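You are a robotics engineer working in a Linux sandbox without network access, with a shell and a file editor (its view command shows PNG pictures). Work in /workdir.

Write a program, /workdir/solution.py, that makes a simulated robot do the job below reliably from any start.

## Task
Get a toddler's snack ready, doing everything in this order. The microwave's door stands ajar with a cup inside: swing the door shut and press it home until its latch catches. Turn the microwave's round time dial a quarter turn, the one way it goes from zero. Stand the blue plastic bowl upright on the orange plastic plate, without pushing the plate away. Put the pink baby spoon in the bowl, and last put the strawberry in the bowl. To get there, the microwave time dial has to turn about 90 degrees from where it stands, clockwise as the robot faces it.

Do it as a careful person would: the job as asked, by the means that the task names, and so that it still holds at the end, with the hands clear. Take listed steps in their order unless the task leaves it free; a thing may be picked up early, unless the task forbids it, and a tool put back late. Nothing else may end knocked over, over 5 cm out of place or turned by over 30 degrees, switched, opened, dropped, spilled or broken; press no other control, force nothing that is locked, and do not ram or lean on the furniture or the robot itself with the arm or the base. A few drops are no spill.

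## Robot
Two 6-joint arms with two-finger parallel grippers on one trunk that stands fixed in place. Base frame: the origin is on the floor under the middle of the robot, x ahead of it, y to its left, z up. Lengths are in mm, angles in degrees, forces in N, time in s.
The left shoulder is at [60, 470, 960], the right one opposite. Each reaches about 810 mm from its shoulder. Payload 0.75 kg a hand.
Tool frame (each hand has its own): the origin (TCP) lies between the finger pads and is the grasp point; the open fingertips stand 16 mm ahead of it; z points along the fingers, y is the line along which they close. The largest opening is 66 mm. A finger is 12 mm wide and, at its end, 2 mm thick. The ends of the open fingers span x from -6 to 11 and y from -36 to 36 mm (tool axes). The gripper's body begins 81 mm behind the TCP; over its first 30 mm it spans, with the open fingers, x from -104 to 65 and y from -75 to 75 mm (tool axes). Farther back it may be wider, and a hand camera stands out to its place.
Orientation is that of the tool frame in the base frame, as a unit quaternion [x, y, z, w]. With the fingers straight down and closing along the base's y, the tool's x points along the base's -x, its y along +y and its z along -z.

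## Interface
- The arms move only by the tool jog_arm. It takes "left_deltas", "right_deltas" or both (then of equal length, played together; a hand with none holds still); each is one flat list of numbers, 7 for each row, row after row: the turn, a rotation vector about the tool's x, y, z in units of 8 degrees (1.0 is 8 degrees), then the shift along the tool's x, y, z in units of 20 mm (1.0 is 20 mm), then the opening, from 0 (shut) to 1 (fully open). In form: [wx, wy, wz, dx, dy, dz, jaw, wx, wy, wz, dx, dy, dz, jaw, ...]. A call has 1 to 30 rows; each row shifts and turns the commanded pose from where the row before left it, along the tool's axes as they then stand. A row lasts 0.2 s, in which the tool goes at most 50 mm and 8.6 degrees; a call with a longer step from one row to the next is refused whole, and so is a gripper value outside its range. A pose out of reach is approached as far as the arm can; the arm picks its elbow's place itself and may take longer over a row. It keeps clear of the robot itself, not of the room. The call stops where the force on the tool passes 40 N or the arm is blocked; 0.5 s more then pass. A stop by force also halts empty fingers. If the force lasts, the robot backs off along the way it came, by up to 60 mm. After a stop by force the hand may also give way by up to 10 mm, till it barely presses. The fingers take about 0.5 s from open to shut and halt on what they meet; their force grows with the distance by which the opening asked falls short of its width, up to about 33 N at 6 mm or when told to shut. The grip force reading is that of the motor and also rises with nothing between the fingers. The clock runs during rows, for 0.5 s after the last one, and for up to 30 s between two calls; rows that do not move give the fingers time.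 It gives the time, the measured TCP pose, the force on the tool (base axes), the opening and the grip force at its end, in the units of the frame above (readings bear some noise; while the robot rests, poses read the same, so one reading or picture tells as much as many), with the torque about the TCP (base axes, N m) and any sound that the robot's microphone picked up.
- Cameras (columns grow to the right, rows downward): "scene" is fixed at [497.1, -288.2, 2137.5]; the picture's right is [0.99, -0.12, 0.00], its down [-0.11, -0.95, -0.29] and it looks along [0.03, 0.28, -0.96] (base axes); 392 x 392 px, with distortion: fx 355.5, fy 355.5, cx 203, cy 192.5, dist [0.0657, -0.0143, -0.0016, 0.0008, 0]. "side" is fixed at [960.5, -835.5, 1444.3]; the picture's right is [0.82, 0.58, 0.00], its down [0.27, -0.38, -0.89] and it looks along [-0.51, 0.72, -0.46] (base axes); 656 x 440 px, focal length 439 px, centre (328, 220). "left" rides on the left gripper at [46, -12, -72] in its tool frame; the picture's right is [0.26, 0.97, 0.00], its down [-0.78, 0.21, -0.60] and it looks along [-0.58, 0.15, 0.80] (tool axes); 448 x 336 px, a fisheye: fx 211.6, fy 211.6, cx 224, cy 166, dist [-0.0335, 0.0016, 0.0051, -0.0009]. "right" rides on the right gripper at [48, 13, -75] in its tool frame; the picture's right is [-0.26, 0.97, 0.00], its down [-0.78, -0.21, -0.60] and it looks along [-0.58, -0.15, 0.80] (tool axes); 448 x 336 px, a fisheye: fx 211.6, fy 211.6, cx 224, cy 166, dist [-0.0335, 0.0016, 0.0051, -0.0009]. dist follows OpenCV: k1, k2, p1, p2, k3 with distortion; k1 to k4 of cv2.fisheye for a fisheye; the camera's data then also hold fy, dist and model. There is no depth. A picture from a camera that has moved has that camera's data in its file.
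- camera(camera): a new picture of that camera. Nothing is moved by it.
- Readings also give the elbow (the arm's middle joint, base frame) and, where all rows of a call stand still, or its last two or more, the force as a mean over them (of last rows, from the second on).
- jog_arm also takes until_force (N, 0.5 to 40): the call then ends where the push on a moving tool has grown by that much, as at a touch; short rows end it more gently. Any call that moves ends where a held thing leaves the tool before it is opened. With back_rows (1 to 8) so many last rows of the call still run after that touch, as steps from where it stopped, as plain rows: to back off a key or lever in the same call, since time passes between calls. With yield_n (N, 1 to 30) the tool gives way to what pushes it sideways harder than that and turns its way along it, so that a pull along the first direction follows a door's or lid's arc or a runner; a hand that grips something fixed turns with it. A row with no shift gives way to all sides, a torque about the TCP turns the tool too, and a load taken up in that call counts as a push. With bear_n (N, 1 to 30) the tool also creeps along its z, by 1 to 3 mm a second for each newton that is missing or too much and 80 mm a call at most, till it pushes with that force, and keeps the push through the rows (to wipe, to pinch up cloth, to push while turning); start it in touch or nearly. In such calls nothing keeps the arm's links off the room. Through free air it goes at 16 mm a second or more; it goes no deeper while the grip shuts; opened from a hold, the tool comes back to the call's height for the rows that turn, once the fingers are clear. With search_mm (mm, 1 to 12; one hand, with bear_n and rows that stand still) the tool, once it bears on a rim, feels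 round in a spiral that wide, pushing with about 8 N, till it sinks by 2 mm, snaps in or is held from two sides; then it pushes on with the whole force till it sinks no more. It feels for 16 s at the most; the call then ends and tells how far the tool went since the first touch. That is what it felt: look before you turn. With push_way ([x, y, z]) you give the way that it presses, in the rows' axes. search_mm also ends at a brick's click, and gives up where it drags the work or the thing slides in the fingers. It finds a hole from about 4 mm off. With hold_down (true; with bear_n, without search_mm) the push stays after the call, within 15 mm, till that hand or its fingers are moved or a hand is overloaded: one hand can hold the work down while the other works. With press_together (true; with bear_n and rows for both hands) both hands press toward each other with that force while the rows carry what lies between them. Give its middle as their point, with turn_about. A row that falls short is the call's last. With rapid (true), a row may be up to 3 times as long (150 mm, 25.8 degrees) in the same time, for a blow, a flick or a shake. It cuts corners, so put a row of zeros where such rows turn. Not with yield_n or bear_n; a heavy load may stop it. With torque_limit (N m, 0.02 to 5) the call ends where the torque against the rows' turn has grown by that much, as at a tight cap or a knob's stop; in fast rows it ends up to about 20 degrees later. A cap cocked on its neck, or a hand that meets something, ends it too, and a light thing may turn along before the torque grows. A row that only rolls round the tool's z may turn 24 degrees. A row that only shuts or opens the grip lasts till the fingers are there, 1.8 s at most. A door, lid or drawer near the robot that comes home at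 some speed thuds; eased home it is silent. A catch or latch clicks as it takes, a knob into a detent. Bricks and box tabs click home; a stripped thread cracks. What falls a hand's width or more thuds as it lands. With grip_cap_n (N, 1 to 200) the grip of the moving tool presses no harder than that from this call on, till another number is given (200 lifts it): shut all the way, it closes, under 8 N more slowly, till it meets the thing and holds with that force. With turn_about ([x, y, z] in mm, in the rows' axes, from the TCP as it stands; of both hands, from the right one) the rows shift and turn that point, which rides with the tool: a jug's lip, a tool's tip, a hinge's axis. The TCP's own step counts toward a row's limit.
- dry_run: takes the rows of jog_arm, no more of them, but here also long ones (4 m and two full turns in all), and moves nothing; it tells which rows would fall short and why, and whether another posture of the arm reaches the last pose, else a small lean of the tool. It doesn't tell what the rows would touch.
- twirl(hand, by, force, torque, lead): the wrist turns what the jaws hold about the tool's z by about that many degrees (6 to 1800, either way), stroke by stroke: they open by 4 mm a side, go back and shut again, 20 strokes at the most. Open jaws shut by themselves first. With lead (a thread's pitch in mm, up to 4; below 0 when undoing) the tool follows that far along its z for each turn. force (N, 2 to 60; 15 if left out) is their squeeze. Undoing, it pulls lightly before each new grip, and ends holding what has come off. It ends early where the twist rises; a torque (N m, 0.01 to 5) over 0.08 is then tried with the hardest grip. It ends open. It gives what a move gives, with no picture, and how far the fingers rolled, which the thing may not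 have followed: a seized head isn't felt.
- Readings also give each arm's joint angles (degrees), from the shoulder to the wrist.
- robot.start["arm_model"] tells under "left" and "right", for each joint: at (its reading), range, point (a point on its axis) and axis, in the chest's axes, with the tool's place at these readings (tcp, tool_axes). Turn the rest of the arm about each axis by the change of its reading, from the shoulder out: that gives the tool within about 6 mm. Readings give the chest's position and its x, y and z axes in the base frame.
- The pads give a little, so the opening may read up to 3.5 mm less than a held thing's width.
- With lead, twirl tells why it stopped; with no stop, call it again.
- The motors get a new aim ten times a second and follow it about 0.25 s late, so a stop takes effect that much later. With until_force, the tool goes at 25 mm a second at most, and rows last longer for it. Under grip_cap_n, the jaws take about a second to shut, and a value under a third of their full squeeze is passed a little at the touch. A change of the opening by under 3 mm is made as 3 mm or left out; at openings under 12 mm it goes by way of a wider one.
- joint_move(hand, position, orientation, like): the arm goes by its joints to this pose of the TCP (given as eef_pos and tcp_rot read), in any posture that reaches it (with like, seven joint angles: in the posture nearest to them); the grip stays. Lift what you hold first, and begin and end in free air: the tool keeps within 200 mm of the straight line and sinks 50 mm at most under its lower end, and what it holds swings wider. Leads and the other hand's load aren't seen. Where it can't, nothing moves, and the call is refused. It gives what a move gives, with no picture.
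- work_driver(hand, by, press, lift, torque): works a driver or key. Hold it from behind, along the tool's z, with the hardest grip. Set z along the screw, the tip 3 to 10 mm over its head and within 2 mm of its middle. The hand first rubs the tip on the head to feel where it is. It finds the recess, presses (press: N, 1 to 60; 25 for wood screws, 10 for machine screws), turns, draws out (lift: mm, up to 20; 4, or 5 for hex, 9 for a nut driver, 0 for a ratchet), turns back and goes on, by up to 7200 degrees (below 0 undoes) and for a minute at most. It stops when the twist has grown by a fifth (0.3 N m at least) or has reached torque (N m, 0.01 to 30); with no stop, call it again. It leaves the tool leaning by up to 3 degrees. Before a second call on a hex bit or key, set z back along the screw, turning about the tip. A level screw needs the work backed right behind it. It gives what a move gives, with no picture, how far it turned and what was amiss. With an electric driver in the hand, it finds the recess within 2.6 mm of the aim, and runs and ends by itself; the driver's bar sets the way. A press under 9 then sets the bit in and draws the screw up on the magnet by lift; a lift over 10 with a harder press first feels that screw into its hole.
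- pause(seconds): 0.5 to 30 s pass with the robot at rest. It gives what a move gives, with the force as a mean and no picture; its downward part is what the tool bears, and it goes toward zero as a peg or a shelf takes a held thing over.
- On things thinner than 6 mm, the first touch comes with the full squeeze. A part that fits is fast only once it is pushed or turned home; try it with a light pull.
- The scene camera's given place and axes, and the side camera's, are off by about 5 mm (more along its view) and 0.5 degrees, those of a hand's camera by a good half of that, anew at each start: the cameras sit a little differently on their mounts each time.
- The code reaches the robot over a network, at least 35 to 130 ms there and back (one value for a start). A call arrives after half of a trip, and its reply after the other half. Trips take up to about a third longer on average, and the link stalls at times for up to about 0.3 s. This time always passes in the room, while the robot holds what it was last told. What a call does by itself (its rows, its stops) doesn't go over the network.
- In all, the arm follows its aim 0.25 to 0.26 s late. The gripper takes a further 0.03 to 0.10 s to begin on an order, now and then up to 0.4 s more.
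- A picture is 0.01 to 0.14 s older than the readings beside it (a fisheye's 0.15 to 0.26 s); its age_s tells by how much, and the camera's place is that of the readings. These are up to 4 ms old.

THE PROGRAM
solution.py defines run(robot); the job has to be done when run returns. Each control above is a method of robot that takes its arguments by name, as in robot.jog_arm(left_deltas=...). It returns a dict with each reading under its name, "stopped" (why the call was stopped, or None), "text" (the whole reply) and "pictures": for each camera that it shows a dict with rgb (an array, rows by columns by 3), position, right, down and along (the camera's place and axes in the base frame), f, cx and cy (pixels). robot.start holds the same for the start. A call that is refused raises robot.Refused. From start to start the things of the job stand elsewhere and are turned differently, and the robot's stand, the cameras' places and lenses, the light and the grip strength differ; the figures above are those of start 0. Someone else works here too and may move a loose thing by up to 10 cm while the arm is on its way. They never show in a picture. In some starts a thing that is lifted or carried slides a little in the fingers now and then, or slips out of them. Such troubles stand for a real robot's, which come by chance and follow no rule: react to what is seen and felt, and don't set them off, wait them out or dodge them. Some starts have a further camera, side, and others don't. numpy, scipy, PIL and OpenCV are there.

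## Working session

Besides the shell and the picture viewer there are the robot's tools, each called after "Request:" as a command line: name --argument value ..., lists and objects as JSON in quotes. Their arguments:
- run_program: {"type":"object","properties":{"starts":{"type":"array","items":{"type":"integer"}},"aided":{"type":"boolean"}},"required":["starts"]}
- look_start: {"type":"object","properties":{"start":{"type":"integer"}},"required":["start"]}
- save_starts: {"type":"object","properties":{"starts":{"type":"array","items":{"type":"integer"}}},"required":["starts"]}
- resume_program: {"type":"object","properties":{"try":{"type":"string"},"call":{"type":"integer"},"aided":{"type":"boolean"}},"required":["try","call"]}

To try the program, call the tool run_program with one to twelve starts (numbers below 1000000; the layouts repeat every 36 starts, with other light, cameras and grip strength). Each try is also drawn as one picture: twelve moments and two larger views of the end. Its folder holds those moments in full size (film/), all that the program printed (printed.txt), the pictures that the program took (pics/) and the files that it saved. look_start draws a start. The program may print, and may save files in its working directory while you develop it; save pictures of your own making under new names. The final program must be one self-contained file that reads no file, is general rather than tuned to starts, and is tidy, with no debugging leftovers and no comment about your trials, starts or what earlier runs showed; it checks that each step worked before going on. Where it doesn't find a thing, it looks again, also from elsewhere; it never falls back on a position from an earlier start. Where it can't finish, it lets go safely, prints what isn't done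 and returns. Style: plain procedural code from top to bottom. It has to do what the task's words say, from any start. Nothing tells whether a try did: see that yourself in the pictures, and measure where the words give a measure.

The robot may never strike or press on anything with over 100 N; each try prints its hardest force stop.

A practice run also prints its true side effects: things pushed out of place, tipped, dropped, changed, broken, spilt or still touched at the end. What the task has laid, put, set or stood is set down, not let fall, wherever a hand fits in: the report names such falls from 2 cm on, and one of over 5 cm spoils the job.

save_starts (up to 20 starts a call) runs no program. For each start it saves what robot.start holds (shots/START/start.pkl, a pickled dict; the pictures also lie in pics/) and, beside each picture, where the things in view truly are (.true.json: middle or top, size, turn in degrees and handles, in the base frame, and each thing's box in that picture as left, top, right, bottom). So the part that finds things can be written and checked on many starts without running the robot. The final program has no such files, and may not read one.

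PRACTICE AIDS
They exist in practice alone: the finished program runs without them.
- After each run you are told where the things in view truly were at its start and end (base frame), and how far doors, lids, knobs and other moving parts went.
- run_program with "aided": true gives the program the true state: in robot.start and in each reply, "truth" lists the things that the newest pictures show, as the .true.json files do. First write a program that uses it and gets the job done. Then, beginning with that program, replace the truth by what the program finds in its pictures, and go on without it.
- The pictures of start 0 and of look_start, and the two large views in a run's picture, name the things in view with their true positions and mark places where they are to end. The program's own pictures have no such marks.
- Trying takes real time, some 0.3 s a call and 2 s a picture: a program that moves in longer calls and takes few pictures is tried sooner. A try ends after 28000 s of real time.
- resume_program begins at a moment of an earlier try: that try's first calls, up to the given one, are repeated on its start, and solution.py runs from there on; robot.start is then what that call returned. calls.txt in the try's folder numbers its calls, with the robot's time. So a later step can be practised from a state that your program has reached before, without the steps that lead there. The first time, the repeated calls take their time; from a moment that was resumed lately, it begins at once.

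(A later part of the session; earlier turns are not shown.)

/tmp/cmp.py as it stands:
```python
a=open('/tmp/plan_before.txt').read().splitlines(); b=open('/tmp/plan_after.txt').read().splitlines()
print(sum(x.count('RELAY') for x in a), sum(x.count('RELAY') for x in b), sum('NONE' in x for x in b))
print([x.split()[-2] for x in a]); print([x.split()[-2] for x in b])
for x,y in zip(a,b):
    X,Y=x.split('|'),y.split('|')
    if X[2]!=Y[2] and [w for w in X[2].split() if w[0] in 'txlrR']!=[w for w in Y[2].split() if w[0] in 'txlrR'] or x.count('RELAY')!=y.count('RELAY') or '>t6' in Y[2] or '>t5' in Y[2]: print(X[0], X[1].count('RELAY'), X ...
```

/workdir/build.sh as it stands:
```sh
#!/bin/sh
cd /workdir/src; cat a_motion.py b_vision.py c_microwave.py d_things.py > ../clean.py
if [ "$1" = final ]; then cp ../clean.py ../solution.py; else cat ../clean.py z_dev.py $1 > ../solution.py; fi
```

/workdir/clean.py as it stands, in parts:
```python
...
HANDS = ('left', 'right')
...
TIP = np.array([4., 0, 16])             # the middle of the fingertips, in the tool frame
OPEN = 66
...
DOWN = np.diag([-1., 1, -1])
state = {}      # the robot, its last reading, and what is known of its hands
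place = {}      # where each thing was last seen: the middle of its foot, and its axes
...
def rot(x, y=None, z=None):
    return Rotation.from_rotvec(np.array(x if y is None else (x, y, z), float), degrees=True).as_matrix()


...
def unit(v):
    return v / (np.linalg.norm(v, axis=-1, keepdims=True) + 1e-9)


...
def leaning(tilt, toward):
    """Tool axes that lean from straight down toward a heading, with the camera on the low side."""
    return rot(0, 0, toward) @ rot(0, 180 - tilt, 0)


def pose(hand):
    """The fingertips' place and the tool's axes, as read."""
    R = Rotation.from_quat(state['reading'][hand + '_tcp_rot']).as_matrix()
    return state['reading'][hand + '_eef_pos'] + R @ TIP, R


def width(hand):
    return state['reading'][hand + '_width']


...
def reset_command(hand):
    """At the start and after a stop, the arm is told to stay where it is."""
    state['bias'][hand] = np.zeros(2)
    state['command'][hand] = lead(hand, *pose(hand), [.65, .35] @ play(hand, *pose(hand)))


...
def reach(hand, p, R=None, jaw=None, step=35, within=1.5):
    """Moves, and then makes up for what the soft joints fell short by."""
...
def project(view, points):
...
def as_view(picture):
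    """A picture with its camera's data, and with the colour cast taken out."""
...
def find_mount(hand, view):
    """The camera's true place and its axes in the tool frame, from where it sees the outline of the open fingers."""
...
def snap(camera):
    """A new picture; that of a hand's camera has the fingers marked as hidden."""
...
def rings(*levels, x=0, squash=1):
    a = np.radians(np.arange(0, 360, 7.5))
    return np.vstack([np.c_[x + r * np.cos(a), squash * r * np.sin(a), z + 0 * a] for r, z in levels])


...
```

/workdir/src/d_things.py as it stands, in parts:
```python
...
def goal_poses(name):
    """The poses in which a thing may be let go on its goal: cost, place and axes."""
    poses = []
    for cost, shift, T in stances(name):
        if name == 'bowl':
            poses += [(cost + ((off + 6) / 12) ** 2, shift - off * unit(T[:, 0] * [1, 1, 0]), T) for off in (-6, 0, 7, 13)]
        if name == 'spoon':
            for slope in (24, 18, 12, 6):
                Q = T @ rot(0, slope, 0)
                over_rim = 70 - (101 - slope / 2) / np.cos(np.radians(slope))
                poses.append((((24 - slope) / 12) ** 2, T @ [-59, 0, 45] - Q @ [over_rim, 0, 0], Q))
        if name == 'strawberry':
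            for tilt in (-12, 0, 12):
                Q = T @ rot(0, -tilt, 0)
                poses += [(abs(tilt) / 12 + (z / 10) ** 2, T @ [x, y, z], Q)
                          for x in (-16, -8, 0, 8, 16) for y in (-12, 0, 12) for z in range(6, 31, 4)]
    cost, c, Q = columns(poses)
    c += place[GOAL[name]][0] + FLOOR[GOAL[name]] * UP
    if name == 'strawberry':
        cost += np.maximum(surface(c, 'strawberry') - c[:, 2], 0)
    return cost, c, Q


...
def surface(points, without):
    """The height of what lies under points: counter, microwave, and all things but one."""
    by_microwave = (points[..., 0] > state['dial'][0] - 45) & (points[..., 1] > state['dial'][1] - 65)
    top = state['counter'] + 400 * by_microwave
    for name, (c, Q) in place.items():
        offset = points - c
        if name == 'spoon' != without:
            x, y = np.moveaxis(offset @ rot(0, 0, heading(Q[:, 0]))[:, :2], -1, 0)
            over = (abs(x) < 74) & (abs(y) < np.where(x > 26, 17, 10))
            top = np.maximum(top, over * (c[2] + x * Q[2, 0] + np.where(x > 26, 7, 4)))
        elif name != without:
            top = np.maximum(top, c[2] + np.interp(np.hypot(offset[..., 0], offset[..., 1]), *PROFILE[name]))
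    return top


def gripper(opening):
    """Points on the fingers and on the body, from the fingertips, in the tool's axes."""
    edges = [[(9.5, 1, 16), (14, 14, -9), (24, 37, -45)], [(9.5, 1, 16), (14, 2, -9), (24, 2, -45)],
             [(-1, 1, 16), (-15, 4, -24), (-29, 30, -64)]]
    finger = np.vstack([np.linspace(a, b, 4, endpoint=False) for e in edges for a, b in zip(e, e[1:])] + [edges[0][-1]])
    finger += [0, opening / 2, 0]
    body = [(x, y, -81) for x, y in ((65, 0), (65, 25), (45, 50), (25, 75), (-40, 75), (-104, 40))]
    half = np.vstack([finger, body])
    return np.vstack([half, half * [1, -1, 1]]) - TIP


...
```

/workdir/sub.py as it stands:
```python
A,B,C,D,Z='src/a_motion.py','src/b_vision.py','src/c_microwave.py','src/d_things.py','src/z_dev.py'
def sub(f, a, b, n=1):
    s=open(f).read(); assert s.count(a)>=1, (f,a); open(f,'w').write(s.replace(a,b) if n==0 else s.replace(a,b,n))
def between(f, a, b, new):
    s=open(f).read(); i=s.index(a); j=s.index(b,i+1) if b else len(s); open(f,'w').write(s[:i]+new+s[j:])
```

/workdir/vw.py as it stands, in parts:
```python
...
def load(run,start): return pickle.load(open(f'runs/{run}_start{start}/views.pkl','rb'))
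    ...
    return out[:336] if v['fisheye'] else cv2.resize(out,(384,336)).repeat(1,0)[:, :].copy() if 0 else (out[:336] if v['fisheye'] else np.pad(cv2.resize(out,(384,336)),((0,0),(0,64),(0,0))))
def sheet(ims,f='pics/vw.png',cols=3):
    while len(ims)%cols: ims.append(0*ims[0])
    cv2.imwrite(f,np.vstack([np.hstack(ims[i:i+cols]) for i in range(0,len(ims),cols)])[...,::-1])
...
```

View /workdir/runs/017_start7601/film.png

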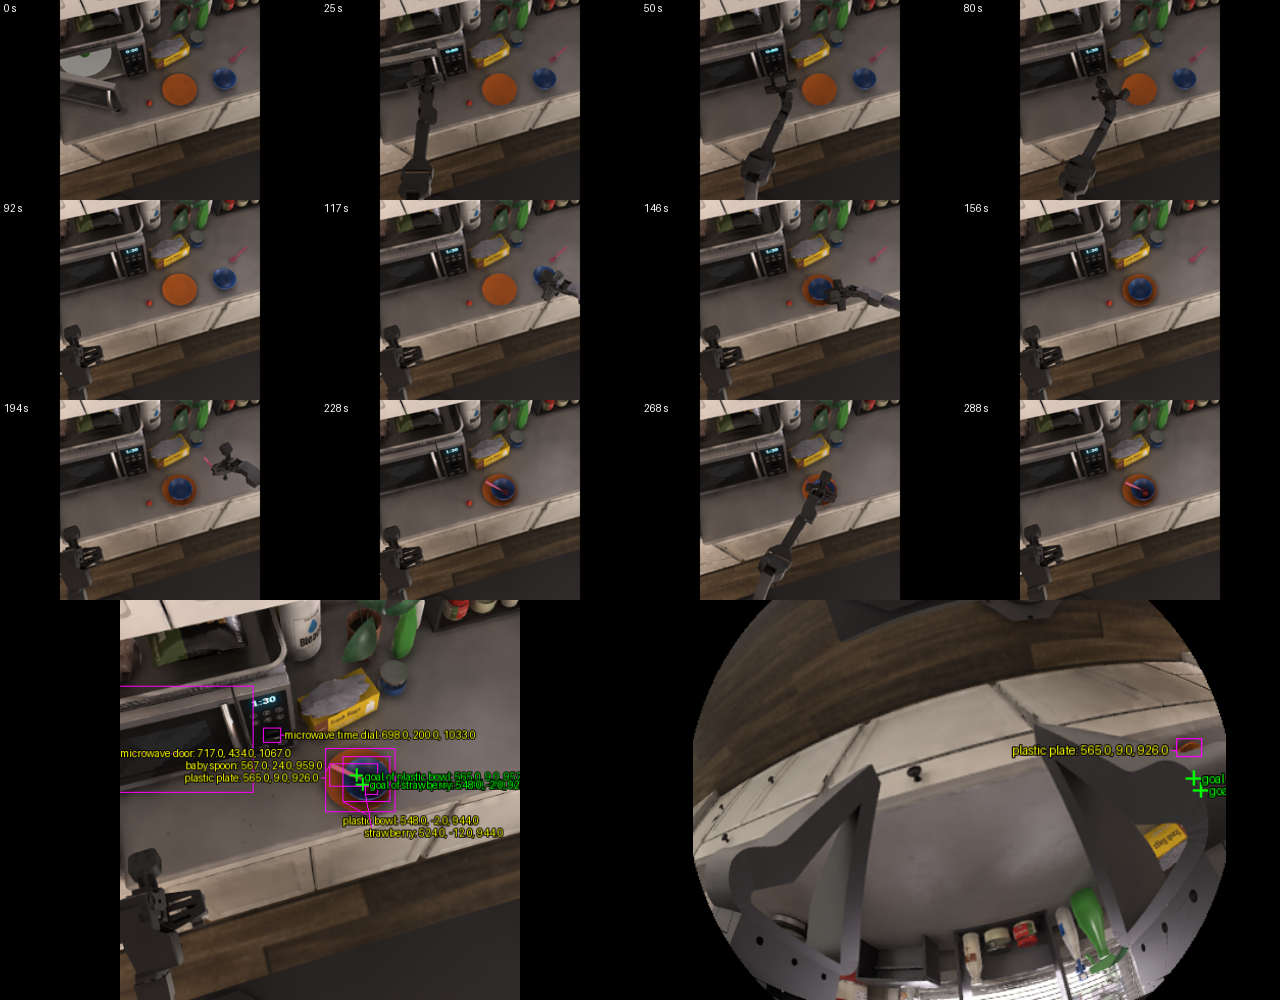

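```bash
cd /workdir; cat > /tmp/exp_tail.py <<'EOF'


import pickle
def run(robot):
    place.clear()
    state.update(robot=robot, reading=robot.start, clicked=False, counter=915, shift=np.zeros(3), tried=[], mount={}, jaw={}, bias={}, command={})
    for hand in HANDS:
        reset_command(hand)
        state['jaw'][hand] = OPEN
        state['mount'][hand] = find_mount(hand, as_view(robot.start['pictures'][hand]))
    out = []
    reach('left', [330, 60, 1100], leaning(54, -90))
    for spin in (0, -90, 90):
        reach('right', [330, -130, 1070], rot(0, 0, spin) @ DOWN, 24)
        for p in ([330, 10, 1100], [330, 10, 1060]):
            reach('left', p, leaning(54, -90))
            v = snap('left')
            out.append((v, pose('right'), width('right')))
        reach('left', [330, 60, 1100], leaning(54, -90))
    pickle.dump(out, open('prof.pkl', 'wb'))
EOF
cat clean.py /tmp/exp_tail.py > solution.py
```

```text
(no output)
```

Request:
run_program --starts '[0]' --aided true

```text
start 0: the program ran to its end; ended at 48 s after 36 calls; force stops 0; side effects: none; picture: runs/018_start0/film.png
truly, at the start (base frame, mm): microwave door middle [667.0, 506.0, 1067.0], turned to 30.0 degrees (shut 0.0, open 88.0); microwave time dial middle [748.0, 250.0, 1033.0], turned to 0.0 degrees (shut 0.0, open 240.0); plastic bowl middle [732.0, -220.0, 938.0], turned 7.0 degrees; plastic plate middle [623.0, 79.0, 926.0], turned -69.0 degrees; baby spoon middle [662.0, -410.0, 919.0], turned 64.0 degrees; plastic bowl top [732.0, -220.0, 920.0], turned 7.0 degrees; strawberry middle [590.0, 230.0, 931.0], turned -90.0 degrees; corner cupboard middle door middle [547.0, 929.0, 1112.0], turned to 0.0 degrees (shut 0.0, open 100.0)
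truly, at the end (base frame, mm): microwave door middle [667.0, 506.0, 1067.0], turned to 30.0 degrees (shut 0.0, open 88.0); microwave time dial middle [748.0, 250.0, 1033.0], turned to 0.0 degrees (shut 0.0, open 240.0); plastic bowl middle [732.0, -220.0, 938.0], turned 7.0 degrees; plastic plate middle [623.0, 79.0, 926.0], turned -69.0 degrees; baby spoon middle [662.0, -410.0, 919.0], turned 64.0 degrees; plastic bowl top [732.0, -220.0, 920.0], turned 7.0 degrees; strawberry middle [590.0, 230.0, 931.0], turned -90.0 degrees
truly, parts that move: microwave door turns from 0 (shut) to 88 (open) degrees: 30 at the start, 30 to 30 on the way, 30 at the end; microwave time dial turns from 0 (shut) to 240 (open) degrees: 0 at the start, 0 to 0 on the way, 0 at the end; corner cupboard middle door turns from 0 (shut) to 100 (open) degrees: 0 at the start, 0 to 0 on the way, 0 at the end
```

```bash
cd /workdir; ./build.sh; cat > t32.py <<'EOF'
import pickle, numpy as np, cv2
from clean import *
out = pickle.load(open('runs/018_start0/prof.pkl','rb'))
ims=[]
for k,(v,(p,R),w) in enumerate(out):
    S=3.2
    a,z=np.meshgrid(np.arange(-90,90,1/S),np.arange(-125,45,1/S))
    if k<2: pts=np.stack([a,0*a+w/2+2,z],-1)
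    else: pts=np.stack([0*a+(14 if (R[:,0]@(v['at']-p))>0 else -14),a,z],-1)
    px=project(v,p+(pts-TIP)@R.T).astype(np.float32)
    im=cv2.remap(v['rgb'].astype(np.float32),px[...,0],px[...,1],cv2.INTER_CUBIC)
    im=(255*(im.clip(0,255)/255)**.6).astype(np.uint8).copy()
    for g in range(-80,90,20): cv2.line(im,(int((g+90)*S),0),(int((g+90)*S),8),(255,255,0),1); cv2.putText(im,str(g),(int((g+90)*S)-10,20),0,.35,(255,255,0))
    for g in range(-120,45,20): cv2.line(im,(0,int((g+125)*S)),(8,int((g+125)*S)),(255,255,0),1); cv2.putText(im,str(g),(10,int((g+125)*S)+4),0,.35,(255,255,0))
    for q in np.array([(9.5, 1, 16), (13, 14, -9), (18, 37, -45),(-1, 1, 16), (-15, 4, -24), (-29, 30, -64)]):
        for s in ((1,) if k<2 else (1,-1)):
            u=q[0] if k<2 else s*(q[1]+w/2)
            cv2.circle(im,(int((u+90)*S),int((q[2]+125)*S)),3,(255,0,0),-1)
    ims.append(im)
cv2.imwrite('pics/vw.png',np.vstack([np.hstack(ims[:2]),np.hstack([ims[3],ims[5]])])[...,::-1])
EOF
python3 t32.py
```

```text
(no output)
```

View /workdir/pics/vw.png

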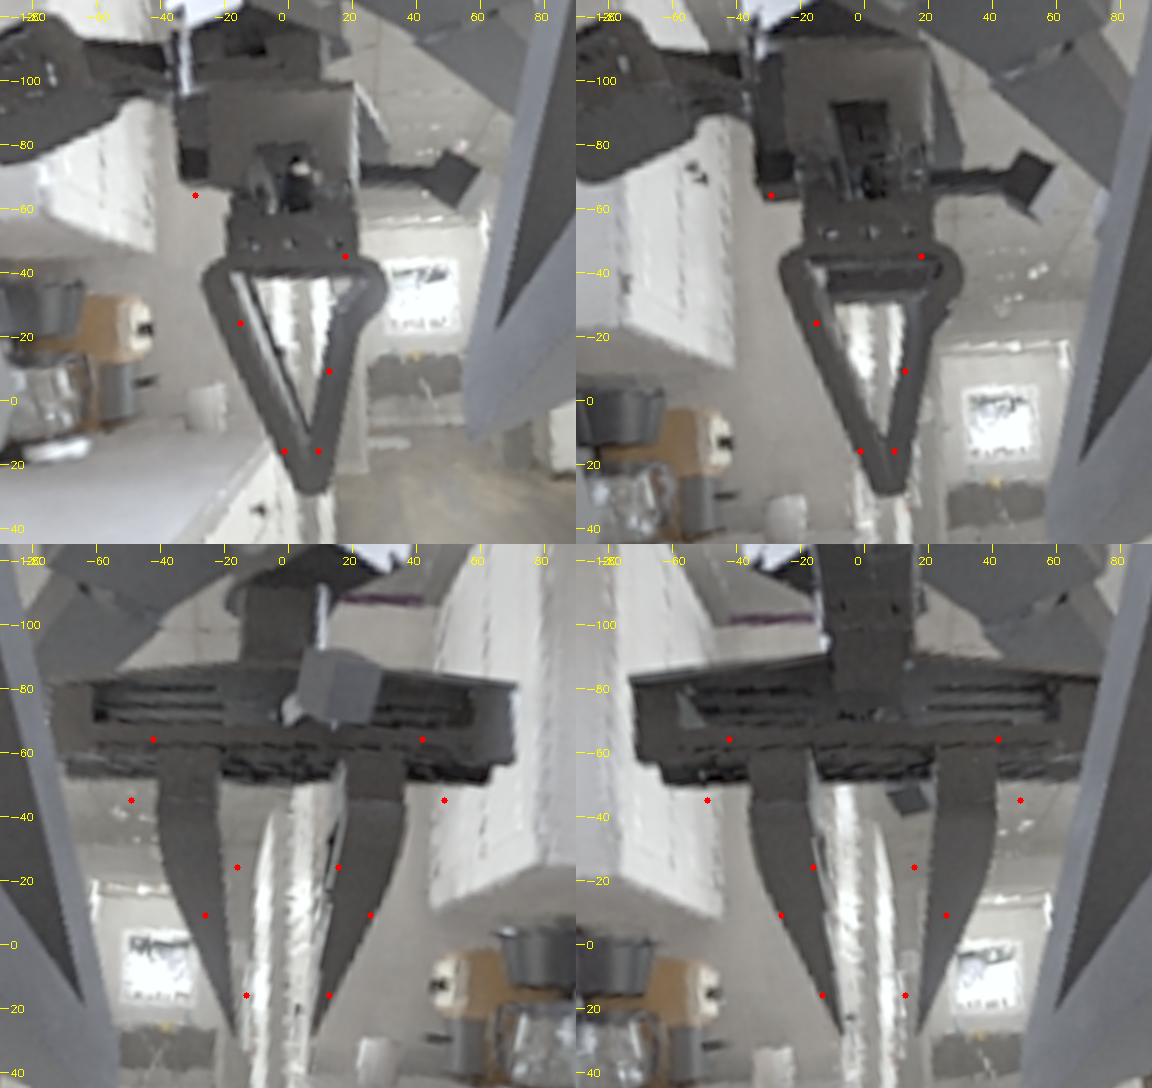

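```bash
cd /workdir; cat > /tmp/ed.py <<'EOF'
from sub import *
between(D, '''    edges = [[(9.5, 1, 16)''', '''    body = [''', '''    edges = np.array([[(9.5, 1, 16), (13, 11, -9), (18, 22, -36), (27, 26, -47), (27, 5, -47)],
                      [(9.5, 1, 16), (13, 1, -9), (18, 4, -36), (27, 5, -47), (20, 5, -60)],
                      [(-1, 1, 16), (-9, 11, -9), (-21, 22, -36), (-27, 26, -50), (-20, 26, -60)]])
    finger = np.linspace(edges[:, :-1], edges[:, 1:], 3, endpoint=False).reshape(-1, 3) + [0, opening / 2, 0]
''')
sub(D, '''            poses += [(cost + ((off + 6) / 12) ** 2, shift - off * unit(T[:, 0] * [1, 1, 0]), T) for off in (-6, 0, 7, 13)]
''', '''            poses += [(cost + extra, shift + beyond_middle * unit(T[:, 0] * [1, 1, 0]), T)
                      for beyond_middle, extra in ((5, -.4), (0, 0), (-7, .6), (-14, 2.4))]
''')
EOF
PYTHONPATH=. python3 /tmp/ed.py; ./build.sh; python3 p1.py > /tmp/plan_after.txt; python3 /tmp/cmp.py
```

```text
25 24 0
['z23', 'z31', 'z23', 'z23', 'z23', 'z23', 'z19', 'z27', 'z19', 'z19', 'z23', 'z23', 'z19', 'z23', 'z23', 'z19', 'z23', 'z23', 'z19', 'z19', 'z19', 'z23', 'z23', 'z23', 'z23', 'z23', 'z23', 'z23', 'z23', 'z23', 'z19', 'z19', 'z23', 'z19']
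['z23', 'z31', 'z19', 'z23', 'z23', 'z23', 'z19', 'z27', 'z19', 'z19', 'z19', 'z19', 'z19', 'z23', 'z19', 'z19', 'z19', 'z23', 'z19', 'z19', 'z19', 'z23', 'z19', 'z23', 'z19', 'z19', 'z23', 'z23', 'z23', 'z19', 'z11', 'z11', 'z23', 'z19']
4   1  r x-50 t48/0 t48/76 d450>t42/45 d578   551  z23 1.5
    0  r x-50 t48/0 t48/76 d450>t42/45 d573   545  z23 1.2
5   0  r x8 t40/180 t40/-38 d560>t64/45 d541   552  z23 1.2
    0  r x8 t48/180 t48/-50 d575>t66/30 d545   546  z23 1.3
6   0  r x8 t30/180 t30/-54 d478>t54/30 d501   525  z19 1.8
    0  r x8 t30/180 t30/-54 d478>t54/30 d506   518  z19 1.8
7   0  r x8 t30/180 t30/-15 d542>t54/45 d543   546  z27 1.0
    0  r x8 t30/180 t30/-15 d542>t54/45 d545   533  z27 1.1
8   0  r x8 t40/180 t40/41 d497>t64/45 d560   550  z19 1.5
    0  r x8 t48/180 t48/41 d473>t66/45 d555   533  z19 1.7
12   0  r x8 t30/180 t30/39 d505>t54/30 d515   524  z19 1.2
    0  r x8 t30/180 t30/39 d505>t54/30 d520   529  z19 1.5
14   0  r x8 t40/180 t40/53 d490>t64/45 d545   531  z23 1.1
    0  r x8 t40/180 t40/53 d490>t58/45 d563   546  z19 1.5
15   0  r x8 t15/180 t15/76 d497>t39/30 d547   506  z19 1.1
    0  r x8 t30/180 t30/76 d503>t54/30 d502   511  z19 1.3
16   0  r x8 t40/180 t40/-7 d494>t64/45 d542   537  z23 1.2
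    0  r x8 t40/180 t40/-7 d494>t58/45 d560   544  z19 1.4
26   0  r x8 t30/180 t30/-96 d485>t54/45 d526   541  z23 1.2
    0  r x8 t30/180 t30/-96 d485>t54/45 d531   549  z19 1.3
27   0  r x8 t40/180 t40/-5 d433>t64/45 d551   547  z23 1.1
    0  r x8 t40/180 t40/-5 d433>t58/45 d570   536  z23 1.3
28   0  r x8 t40/180 t40/-56 d493>t58/45 d551   552  z23 1.0
    0  r x8 t40/180 t40/-56 d493>t58/45 d553   549  z23 1.3
30   0  r x8 t30/180 t30/-19 d519>t54/30 d530   528  z23 1.3
    0  r x8 t30/180 t30/-19 d519>t54/30 d535   546  z19 1.6
32   0  r x8 t40/180 t40/26 d386>t40/105 d567 RELAY[510. -70.] l x-50 t40/0 t40/-75 d555>t16/-30 d540   537  z19 2.1
    0  r x8 t40/180 t40/26 d386>t40/105 d567 RELAY[510. -70.] l x-50 t40/0 t40/-63 d543>t22/-30 d520   552  z11 2.6
35   0  r x-50 t40/0 t40/31 d378>t34/45 d538   539  z19 1.3
    0  r x-50 t48/0 t48/31 d354>t36/45 d534   528  z19 1.6
```

```bash
cd /workdir; cat > /tmp/ed.py <<'EOF'
from sub import *
sub(D, '''for x in (-16, -8, 0, 8, 16) for y in (-12, 0, 12) for z in range(6, 31, 4)]''', '''for x in (-16, -8, 0, 8, 16) for y in (-20, -10, 0, 10, 20) for z in range(9, 31, 3)]''')
sub(D, '''        cost += np.maximum(surface(c, 'strawberry') - c[:, 2], 0)
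''', '''        foot = c[:, None] + rings((0, 0), (14, 2))[42::6] @ Q.transpose(0, 2, 1)
        cost += (surface(foot, name) - foot[..., 2]).max(1, initial=0)
''')
sub(D, "np.where(x > 26, 7, 4)", "np.where(x > 26, 9, 7)")
EOF
PYTHONPATH=. python3 /tmp/ed.py; ./build.sh; sed -i 's/out+=f. z{w\[1\]\[0\]\[2\]-place\["bowl"\]\[0\]\[2\]:.0f}./out+=f" {(w[1][0]-place[\x27bowl\x27][0])[:2] @ rot(0,0,heading(w[1][1][:,0]))[:2,:2]} z{w[1][0][2]-place[\x27bowl\x27][0][2]:.0f}"/' p1.py; python3 p1.py > /tmp/plan_after.txt; python3 /tmp/cmp.py | head -3; cut -d'|' -f1,4 /tmp/plan_after.txt
```

```text
25 24 0
['z23', 'z31', 'z23', 'z23', 'z23', 'z23', 'z19', 'z27', 'z19', 'z19', 'z23', 'z23', 'z19', 'z23', 'z23', 'z19', 'z23', 'z23', 'z19', 'z19', 'z19', 'z23', 'z23', 'z23', 'z23', 'z23', 'z23', 'z23', 'z23', 'z23', 'z19', 'z19', 'z23', 'z19']
['z26', 'z32', 'z26', 'z26', 'z26', 'z26', 'z26', 'z29', 'z23', 'z23', 'z26', 'z23', 'z26', 'z26', 'z23', 'z26', 'z23', 'z26', 'z26', 'z26', 'z20', 'z26', 'z26', 'z26', 'z23', 'z26', 'z26', 'z26', 'z26', 'z26', 'z23', 'z23', 'z29', 'z23']
0  | l x4 t45/0 t45/-30 d453>t45/-30 d562  [-0. 20.] z26 3.1
1  | l x5 t52/0 t52/-30 d477>t64/-45 d563  [-16.   0.] z32 1.0
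2  | l x4 t45/0 t45/-30 d453>t45/-30 d542  [-0. 20.] z26 3.1
3  | l x4 t45/0 t45/-30 d432>t45/-45 d538  [-8. 10.] z26 1.8
4  | l x4 t45/0 t45/-30 d453>t45/-45 d542  [-16.  10.] z26 1.6
5  | l x4 t45/0 t45/-30 d432>t45/-45 d551  [-16. -10.] z26 1.6
6  | l x3 t35/0 t35/-30 d466>t35/-45 d538 RELAY[510.  20.] r x4 t45/0 t45/45 d533>t45/30 d498  [-16.   0.] z26 2.5
7  | l x4 t45/0 t45/-30 d459>t57/-45 d533  [-16.   0.] z29 1.4
8  | l x3 t35/0 t35/-15 d424>t35/-45 d533  [  0. -20.] z23 2.1
9  | l x4 t45/0 t45/-15 d390>t45/-45 d540  [16. 20.] z23 2.4
10  | l x4 t45/0 t45/-30 d432>t45/-45 d538  [-8. 10.] z26 1.6
11  | l x4 t45/0 t45/-15 d390>t45/-45 d545  [16. 20.] z23 3.3
12  | l x3 t35/0 t35/-45 d522>t35/-45 d518 RELAY[510.  50.] r x5 t52/0 t52/45 d535>t52/30 d490  [-16.   0.] z26 2.0
13  | l x4 t45/0 t45/-30 d453>t45/-45 d546  [-16.  10.] z26 1.3
14  | l x4 t45/0 t45/-30 d432>t45/-45 d542  [ 16. -20.] z23 1.8
15  | r x5 t52/0 t52/45 d539>t52/30 d472  [-16.   0.] z26 1.7
16  | l x4 t45/0 t45/-30 d432>t45/-45 d548  [ 16. -20.] z23 2.0
18  | l x4 t45/0 t45/-30 d432>t45/-45 d546  [-16.  10.] z26 1.8
19  | r x4 t45/0 t45/45 d560>t45/30 d465  [-16.   0.] z26 2.3
20  | r x5 t52/0 t52/45 d539>t52/30 d433  [-16.   0.] z26 2.4
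21  | l x3 t35/0 t35/-15 d424>t35/-15 d545  [16. 20.] z20 2.4
22  | l x4 t45/0 t45/-15 d390>t45/-30 d559  [-0. 20.] z26 3.3
23  | l x4 t45/0 t45/-30 d432>t45/-45 d537  [-8. 10.] z26 1.9
24  | l x4 t45/0 t45/-30 d432>t45/-45 d537  [-16.  10.] z26 1.9
25  | l x4 t45/0 t45/-15 d390>t45/-45 d540  [16. 20.] z23 3.8
26  | l x4 t45/0 t45/-30 d432>t45/-45 d534  [ -8. -10.] z26 1.9
27  | l x4 t45/0 t45/-30 d432>t45/-45 d537  [ -8. -10.] z26 1.9
28  | l x4 t45/0 t45/-30 d432>t45/-45 d550  [ -8. -10.] z26 1.8
29  | l x4 t45/0 t45/-30 d453>t45/-30 d548  [-0. 20.] z26 3.4
30  | l x3 t35/0 t35/-45 d522>t35/-45 d538 RELAY[510.  20.] r x4 t45/0 t45/45 d533>t45/30 d526  [-16.   0.] z26 2.1
32  | l x4 t45/0 t45/-15 d390>t45/-45 d524  [16. 20.] z23 3.2
33  | l x4 t45/0 t45/-15 d390>t45/-45 d522  [16. 20.] z23 3.7
34  | l x4 t45/0 t45/-30 d453>t57/-30 d541  [ 8. 10.] z29 2.4
35  | l x4 t45/0 t45/-30 d432>t45/-30 d527  [16. 20.] z23 1.8
```

```bash
cd /workdir; cat > /tmp/ed.py <<'EOF'
from sub import *
sub(D, '''for y in (-20, -10, 0, 10, 20) for z in range(9, 31, 3)]''', '''for y in (-18, -9, 0, 9, 18) for z in range(8, 30, 3)]''')
sub(D, '''        foot = c[:, None] + rings((0, 0), (14, 2))[42::6] @ Q.transpose(0, 2, 1)
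        cost += (surface(foot, name) - foot[..., 2]).max(1, initial=0)
''', '''        foot = c[:, None] + rings((10, 0))[::8] @ Q.transpose(0, 2, 1)
        cost += (surface(foot, name) - foot[..., 2]).max(1, initial=0) / 3
''')
sub(D, "np.where(x > 26, 9, 7)", "np.where(x > 26, 7, 5)")
EOF
PYTHONPATH=. python3 /tmp/ed.py; ./build.sh; python3 p1.py > /tmp/plan_after.txt; python3 /tmp/cmp.py | head -3; cut -d'|' -f1,4 /tmp/plan_after.txt | cut -c1-130
```

```text
25 24 0
['z23', 'z31', 'z23', 'z23', 'z23', 'z23', 'z19', 'z27', 'z19', 'z19', 'z23', 'z23', 'z19', 'z23', 'z23', 'z19', 'z23', 'z23', 'z19', 'z19', 'z19', 'z23', 'z23', 'z23', 'z23', 'z23', 'z23', 'z23', 'z23', 'z23', 'z19', 'z19', 'z23', 'z19']
['z22', 'z31', 'z22', 'z22', 'z22', 'z22', 'z22', 'z25', 'z22', 'z22', 'z22', 'z22', 'z25', 'z22', 'z22', 'z25', 'z22', 'z22', 'z22', 'z25', 'z19', 'z22', 'z22', 'z22', 'z22', 'z22', 'z22', 'z22', 'z22', 'z22', 'z19', 'z19', 'z25', 'z22']
0  | l x5 t52/0 t52/-15 d433>t52/-45 d549  [ 8. -9.] z22 2.4
1  | l x5 t52/0 t52/-30 d477>t64/-45 d562  [-16.   0.] z31 0.8
2  | l x4 t45/0 t45/-30 d453>t45/-45 d547  [0. 9.] z22 2.4
3  | l x4 t45/0 t45/-30 d432>t45/-30 d551  [ 8. 18.] z22 1.5
4  | l x4 t45/0 t45/-30 d453>t45/-45 d539  [-16.   0.] z22 1.3
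5  | l x3 t35/0 t35/-30 d466>t47/-45 d541  [-16.   0.] z22 1.3
6  | l x3 t35/0 t35/-30 d466>t35/-45 d538 RELAY[510.  20.] r x4 t45/0 t45/45 d533>t45/30 d497  [-16.   0.] z22 2.1
7  | l x5 t52/0 t52/-45 d440>t52/-45 d549  [-16.   0.] z25 1.2
8  | l x3 t35/0 t35/-15 d424>t35/-45 d540  [  8. -18.] z22 1.9
9  | l x4 t45/0 t45/-15 d390>t45/-45 d539  [16. 18.] z22 2.5
10  | l x4 t45/0 t45/-30 d432>t45/-30 d550  [ 8. 18.] z22 2.0
11  | l x4 t45/0 t45/-15 d390>t45/-45 d544  [16. 18.] z22 4.1
12  | l x3 t35/0 t35/-45 d522>t35/-45 d518 RELAY[510.  50.] r x5 t52/0 t52/45 d535>t52/45 d518  [16. 18.] z25 2.4
13  | l x4 t45/0 t45/-30 d453>t45/-45 d543  [-16.   0.] z22 1.6
14  | l x4 t45/0 t45/-30 d432>t45/-45 d534  [  8. -18.] z22 2.0
15  | r x5 t52/0 t52/45 d539>t52/30 d472  [-16.   0.] z25 2.0
16  | l x4 t45/0 t45/-30 d432>t45/-45 d540  [  8. -18.] z22 1.9
18  | l x4 t45/0 t45/-30 d432>t45/-45 d544  [-16.   0.] z22 1.8
19  | r x4 t45/0 t45/45 d560>t45/30 d464  [-16.   0.] z22 2.2
20  | r x5 t52/0 t52/45 d539>t52/30 d432  [-16.   0.] z25 2.3
21  | l x3 t35/0 t35/-15 d424>t35/-15 d546  [16. 18.] z19 2.3
22  | l x5 t52/0 t52/-105 d533>t52/-45 d546  [ 8. -9.] z22 3.4
23  | l x4 t45/0 t45/-30 d432>t45/-30 d548  [ 8. 18.] z22 2.0
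24  | l x4 t45/0 t45/-30 d432>t45/-45 d535  [-16.   0.] z22 1.9
25  | l x4 t45/0 t45/-15 d390>t45/-45 d539  [16. 18.] z22 4.1
26  | l x4 t45/0 t45/-30 d432>t45/-45 d549  [  8. -18.] z22 2.0
27  | l x4 t45/0 t45/-30 d432>t45/-45 d551  [  8. -18.] z22 1.7
28  | l x4 t45/0 t45/-30 d432>t45/-45 d542  [-16.   0.] z22 1.7
29  | l x5 t52/0 t52/-15 d433>t52/-45 d536  [ 8. -9.] z22 3.3
30  | l x3 t35/0 t35/-45 d522>t35/-45 d538 RELAY[510.  20.] r x4 t45/0 t45/45 d533>t45/30 d525  [-16.   0.] z22 2.2
32  | l x3 t35/0 t35/-15 d424>t35/-30 d549  [16. 18.] z19 3.0
33  | l x3 t35/0 t35/-15 d424>t35/-30 d548  [16. 18.] z19 3.7
34  | l x4 t45/0 t45/-30 d453>t57/-45 d542  [ 8. -9.] z25 2.8
35  | l x4 t45/0 t45/-30 d432>t45/-45 d530  [16. 18.] z22 2.0
```

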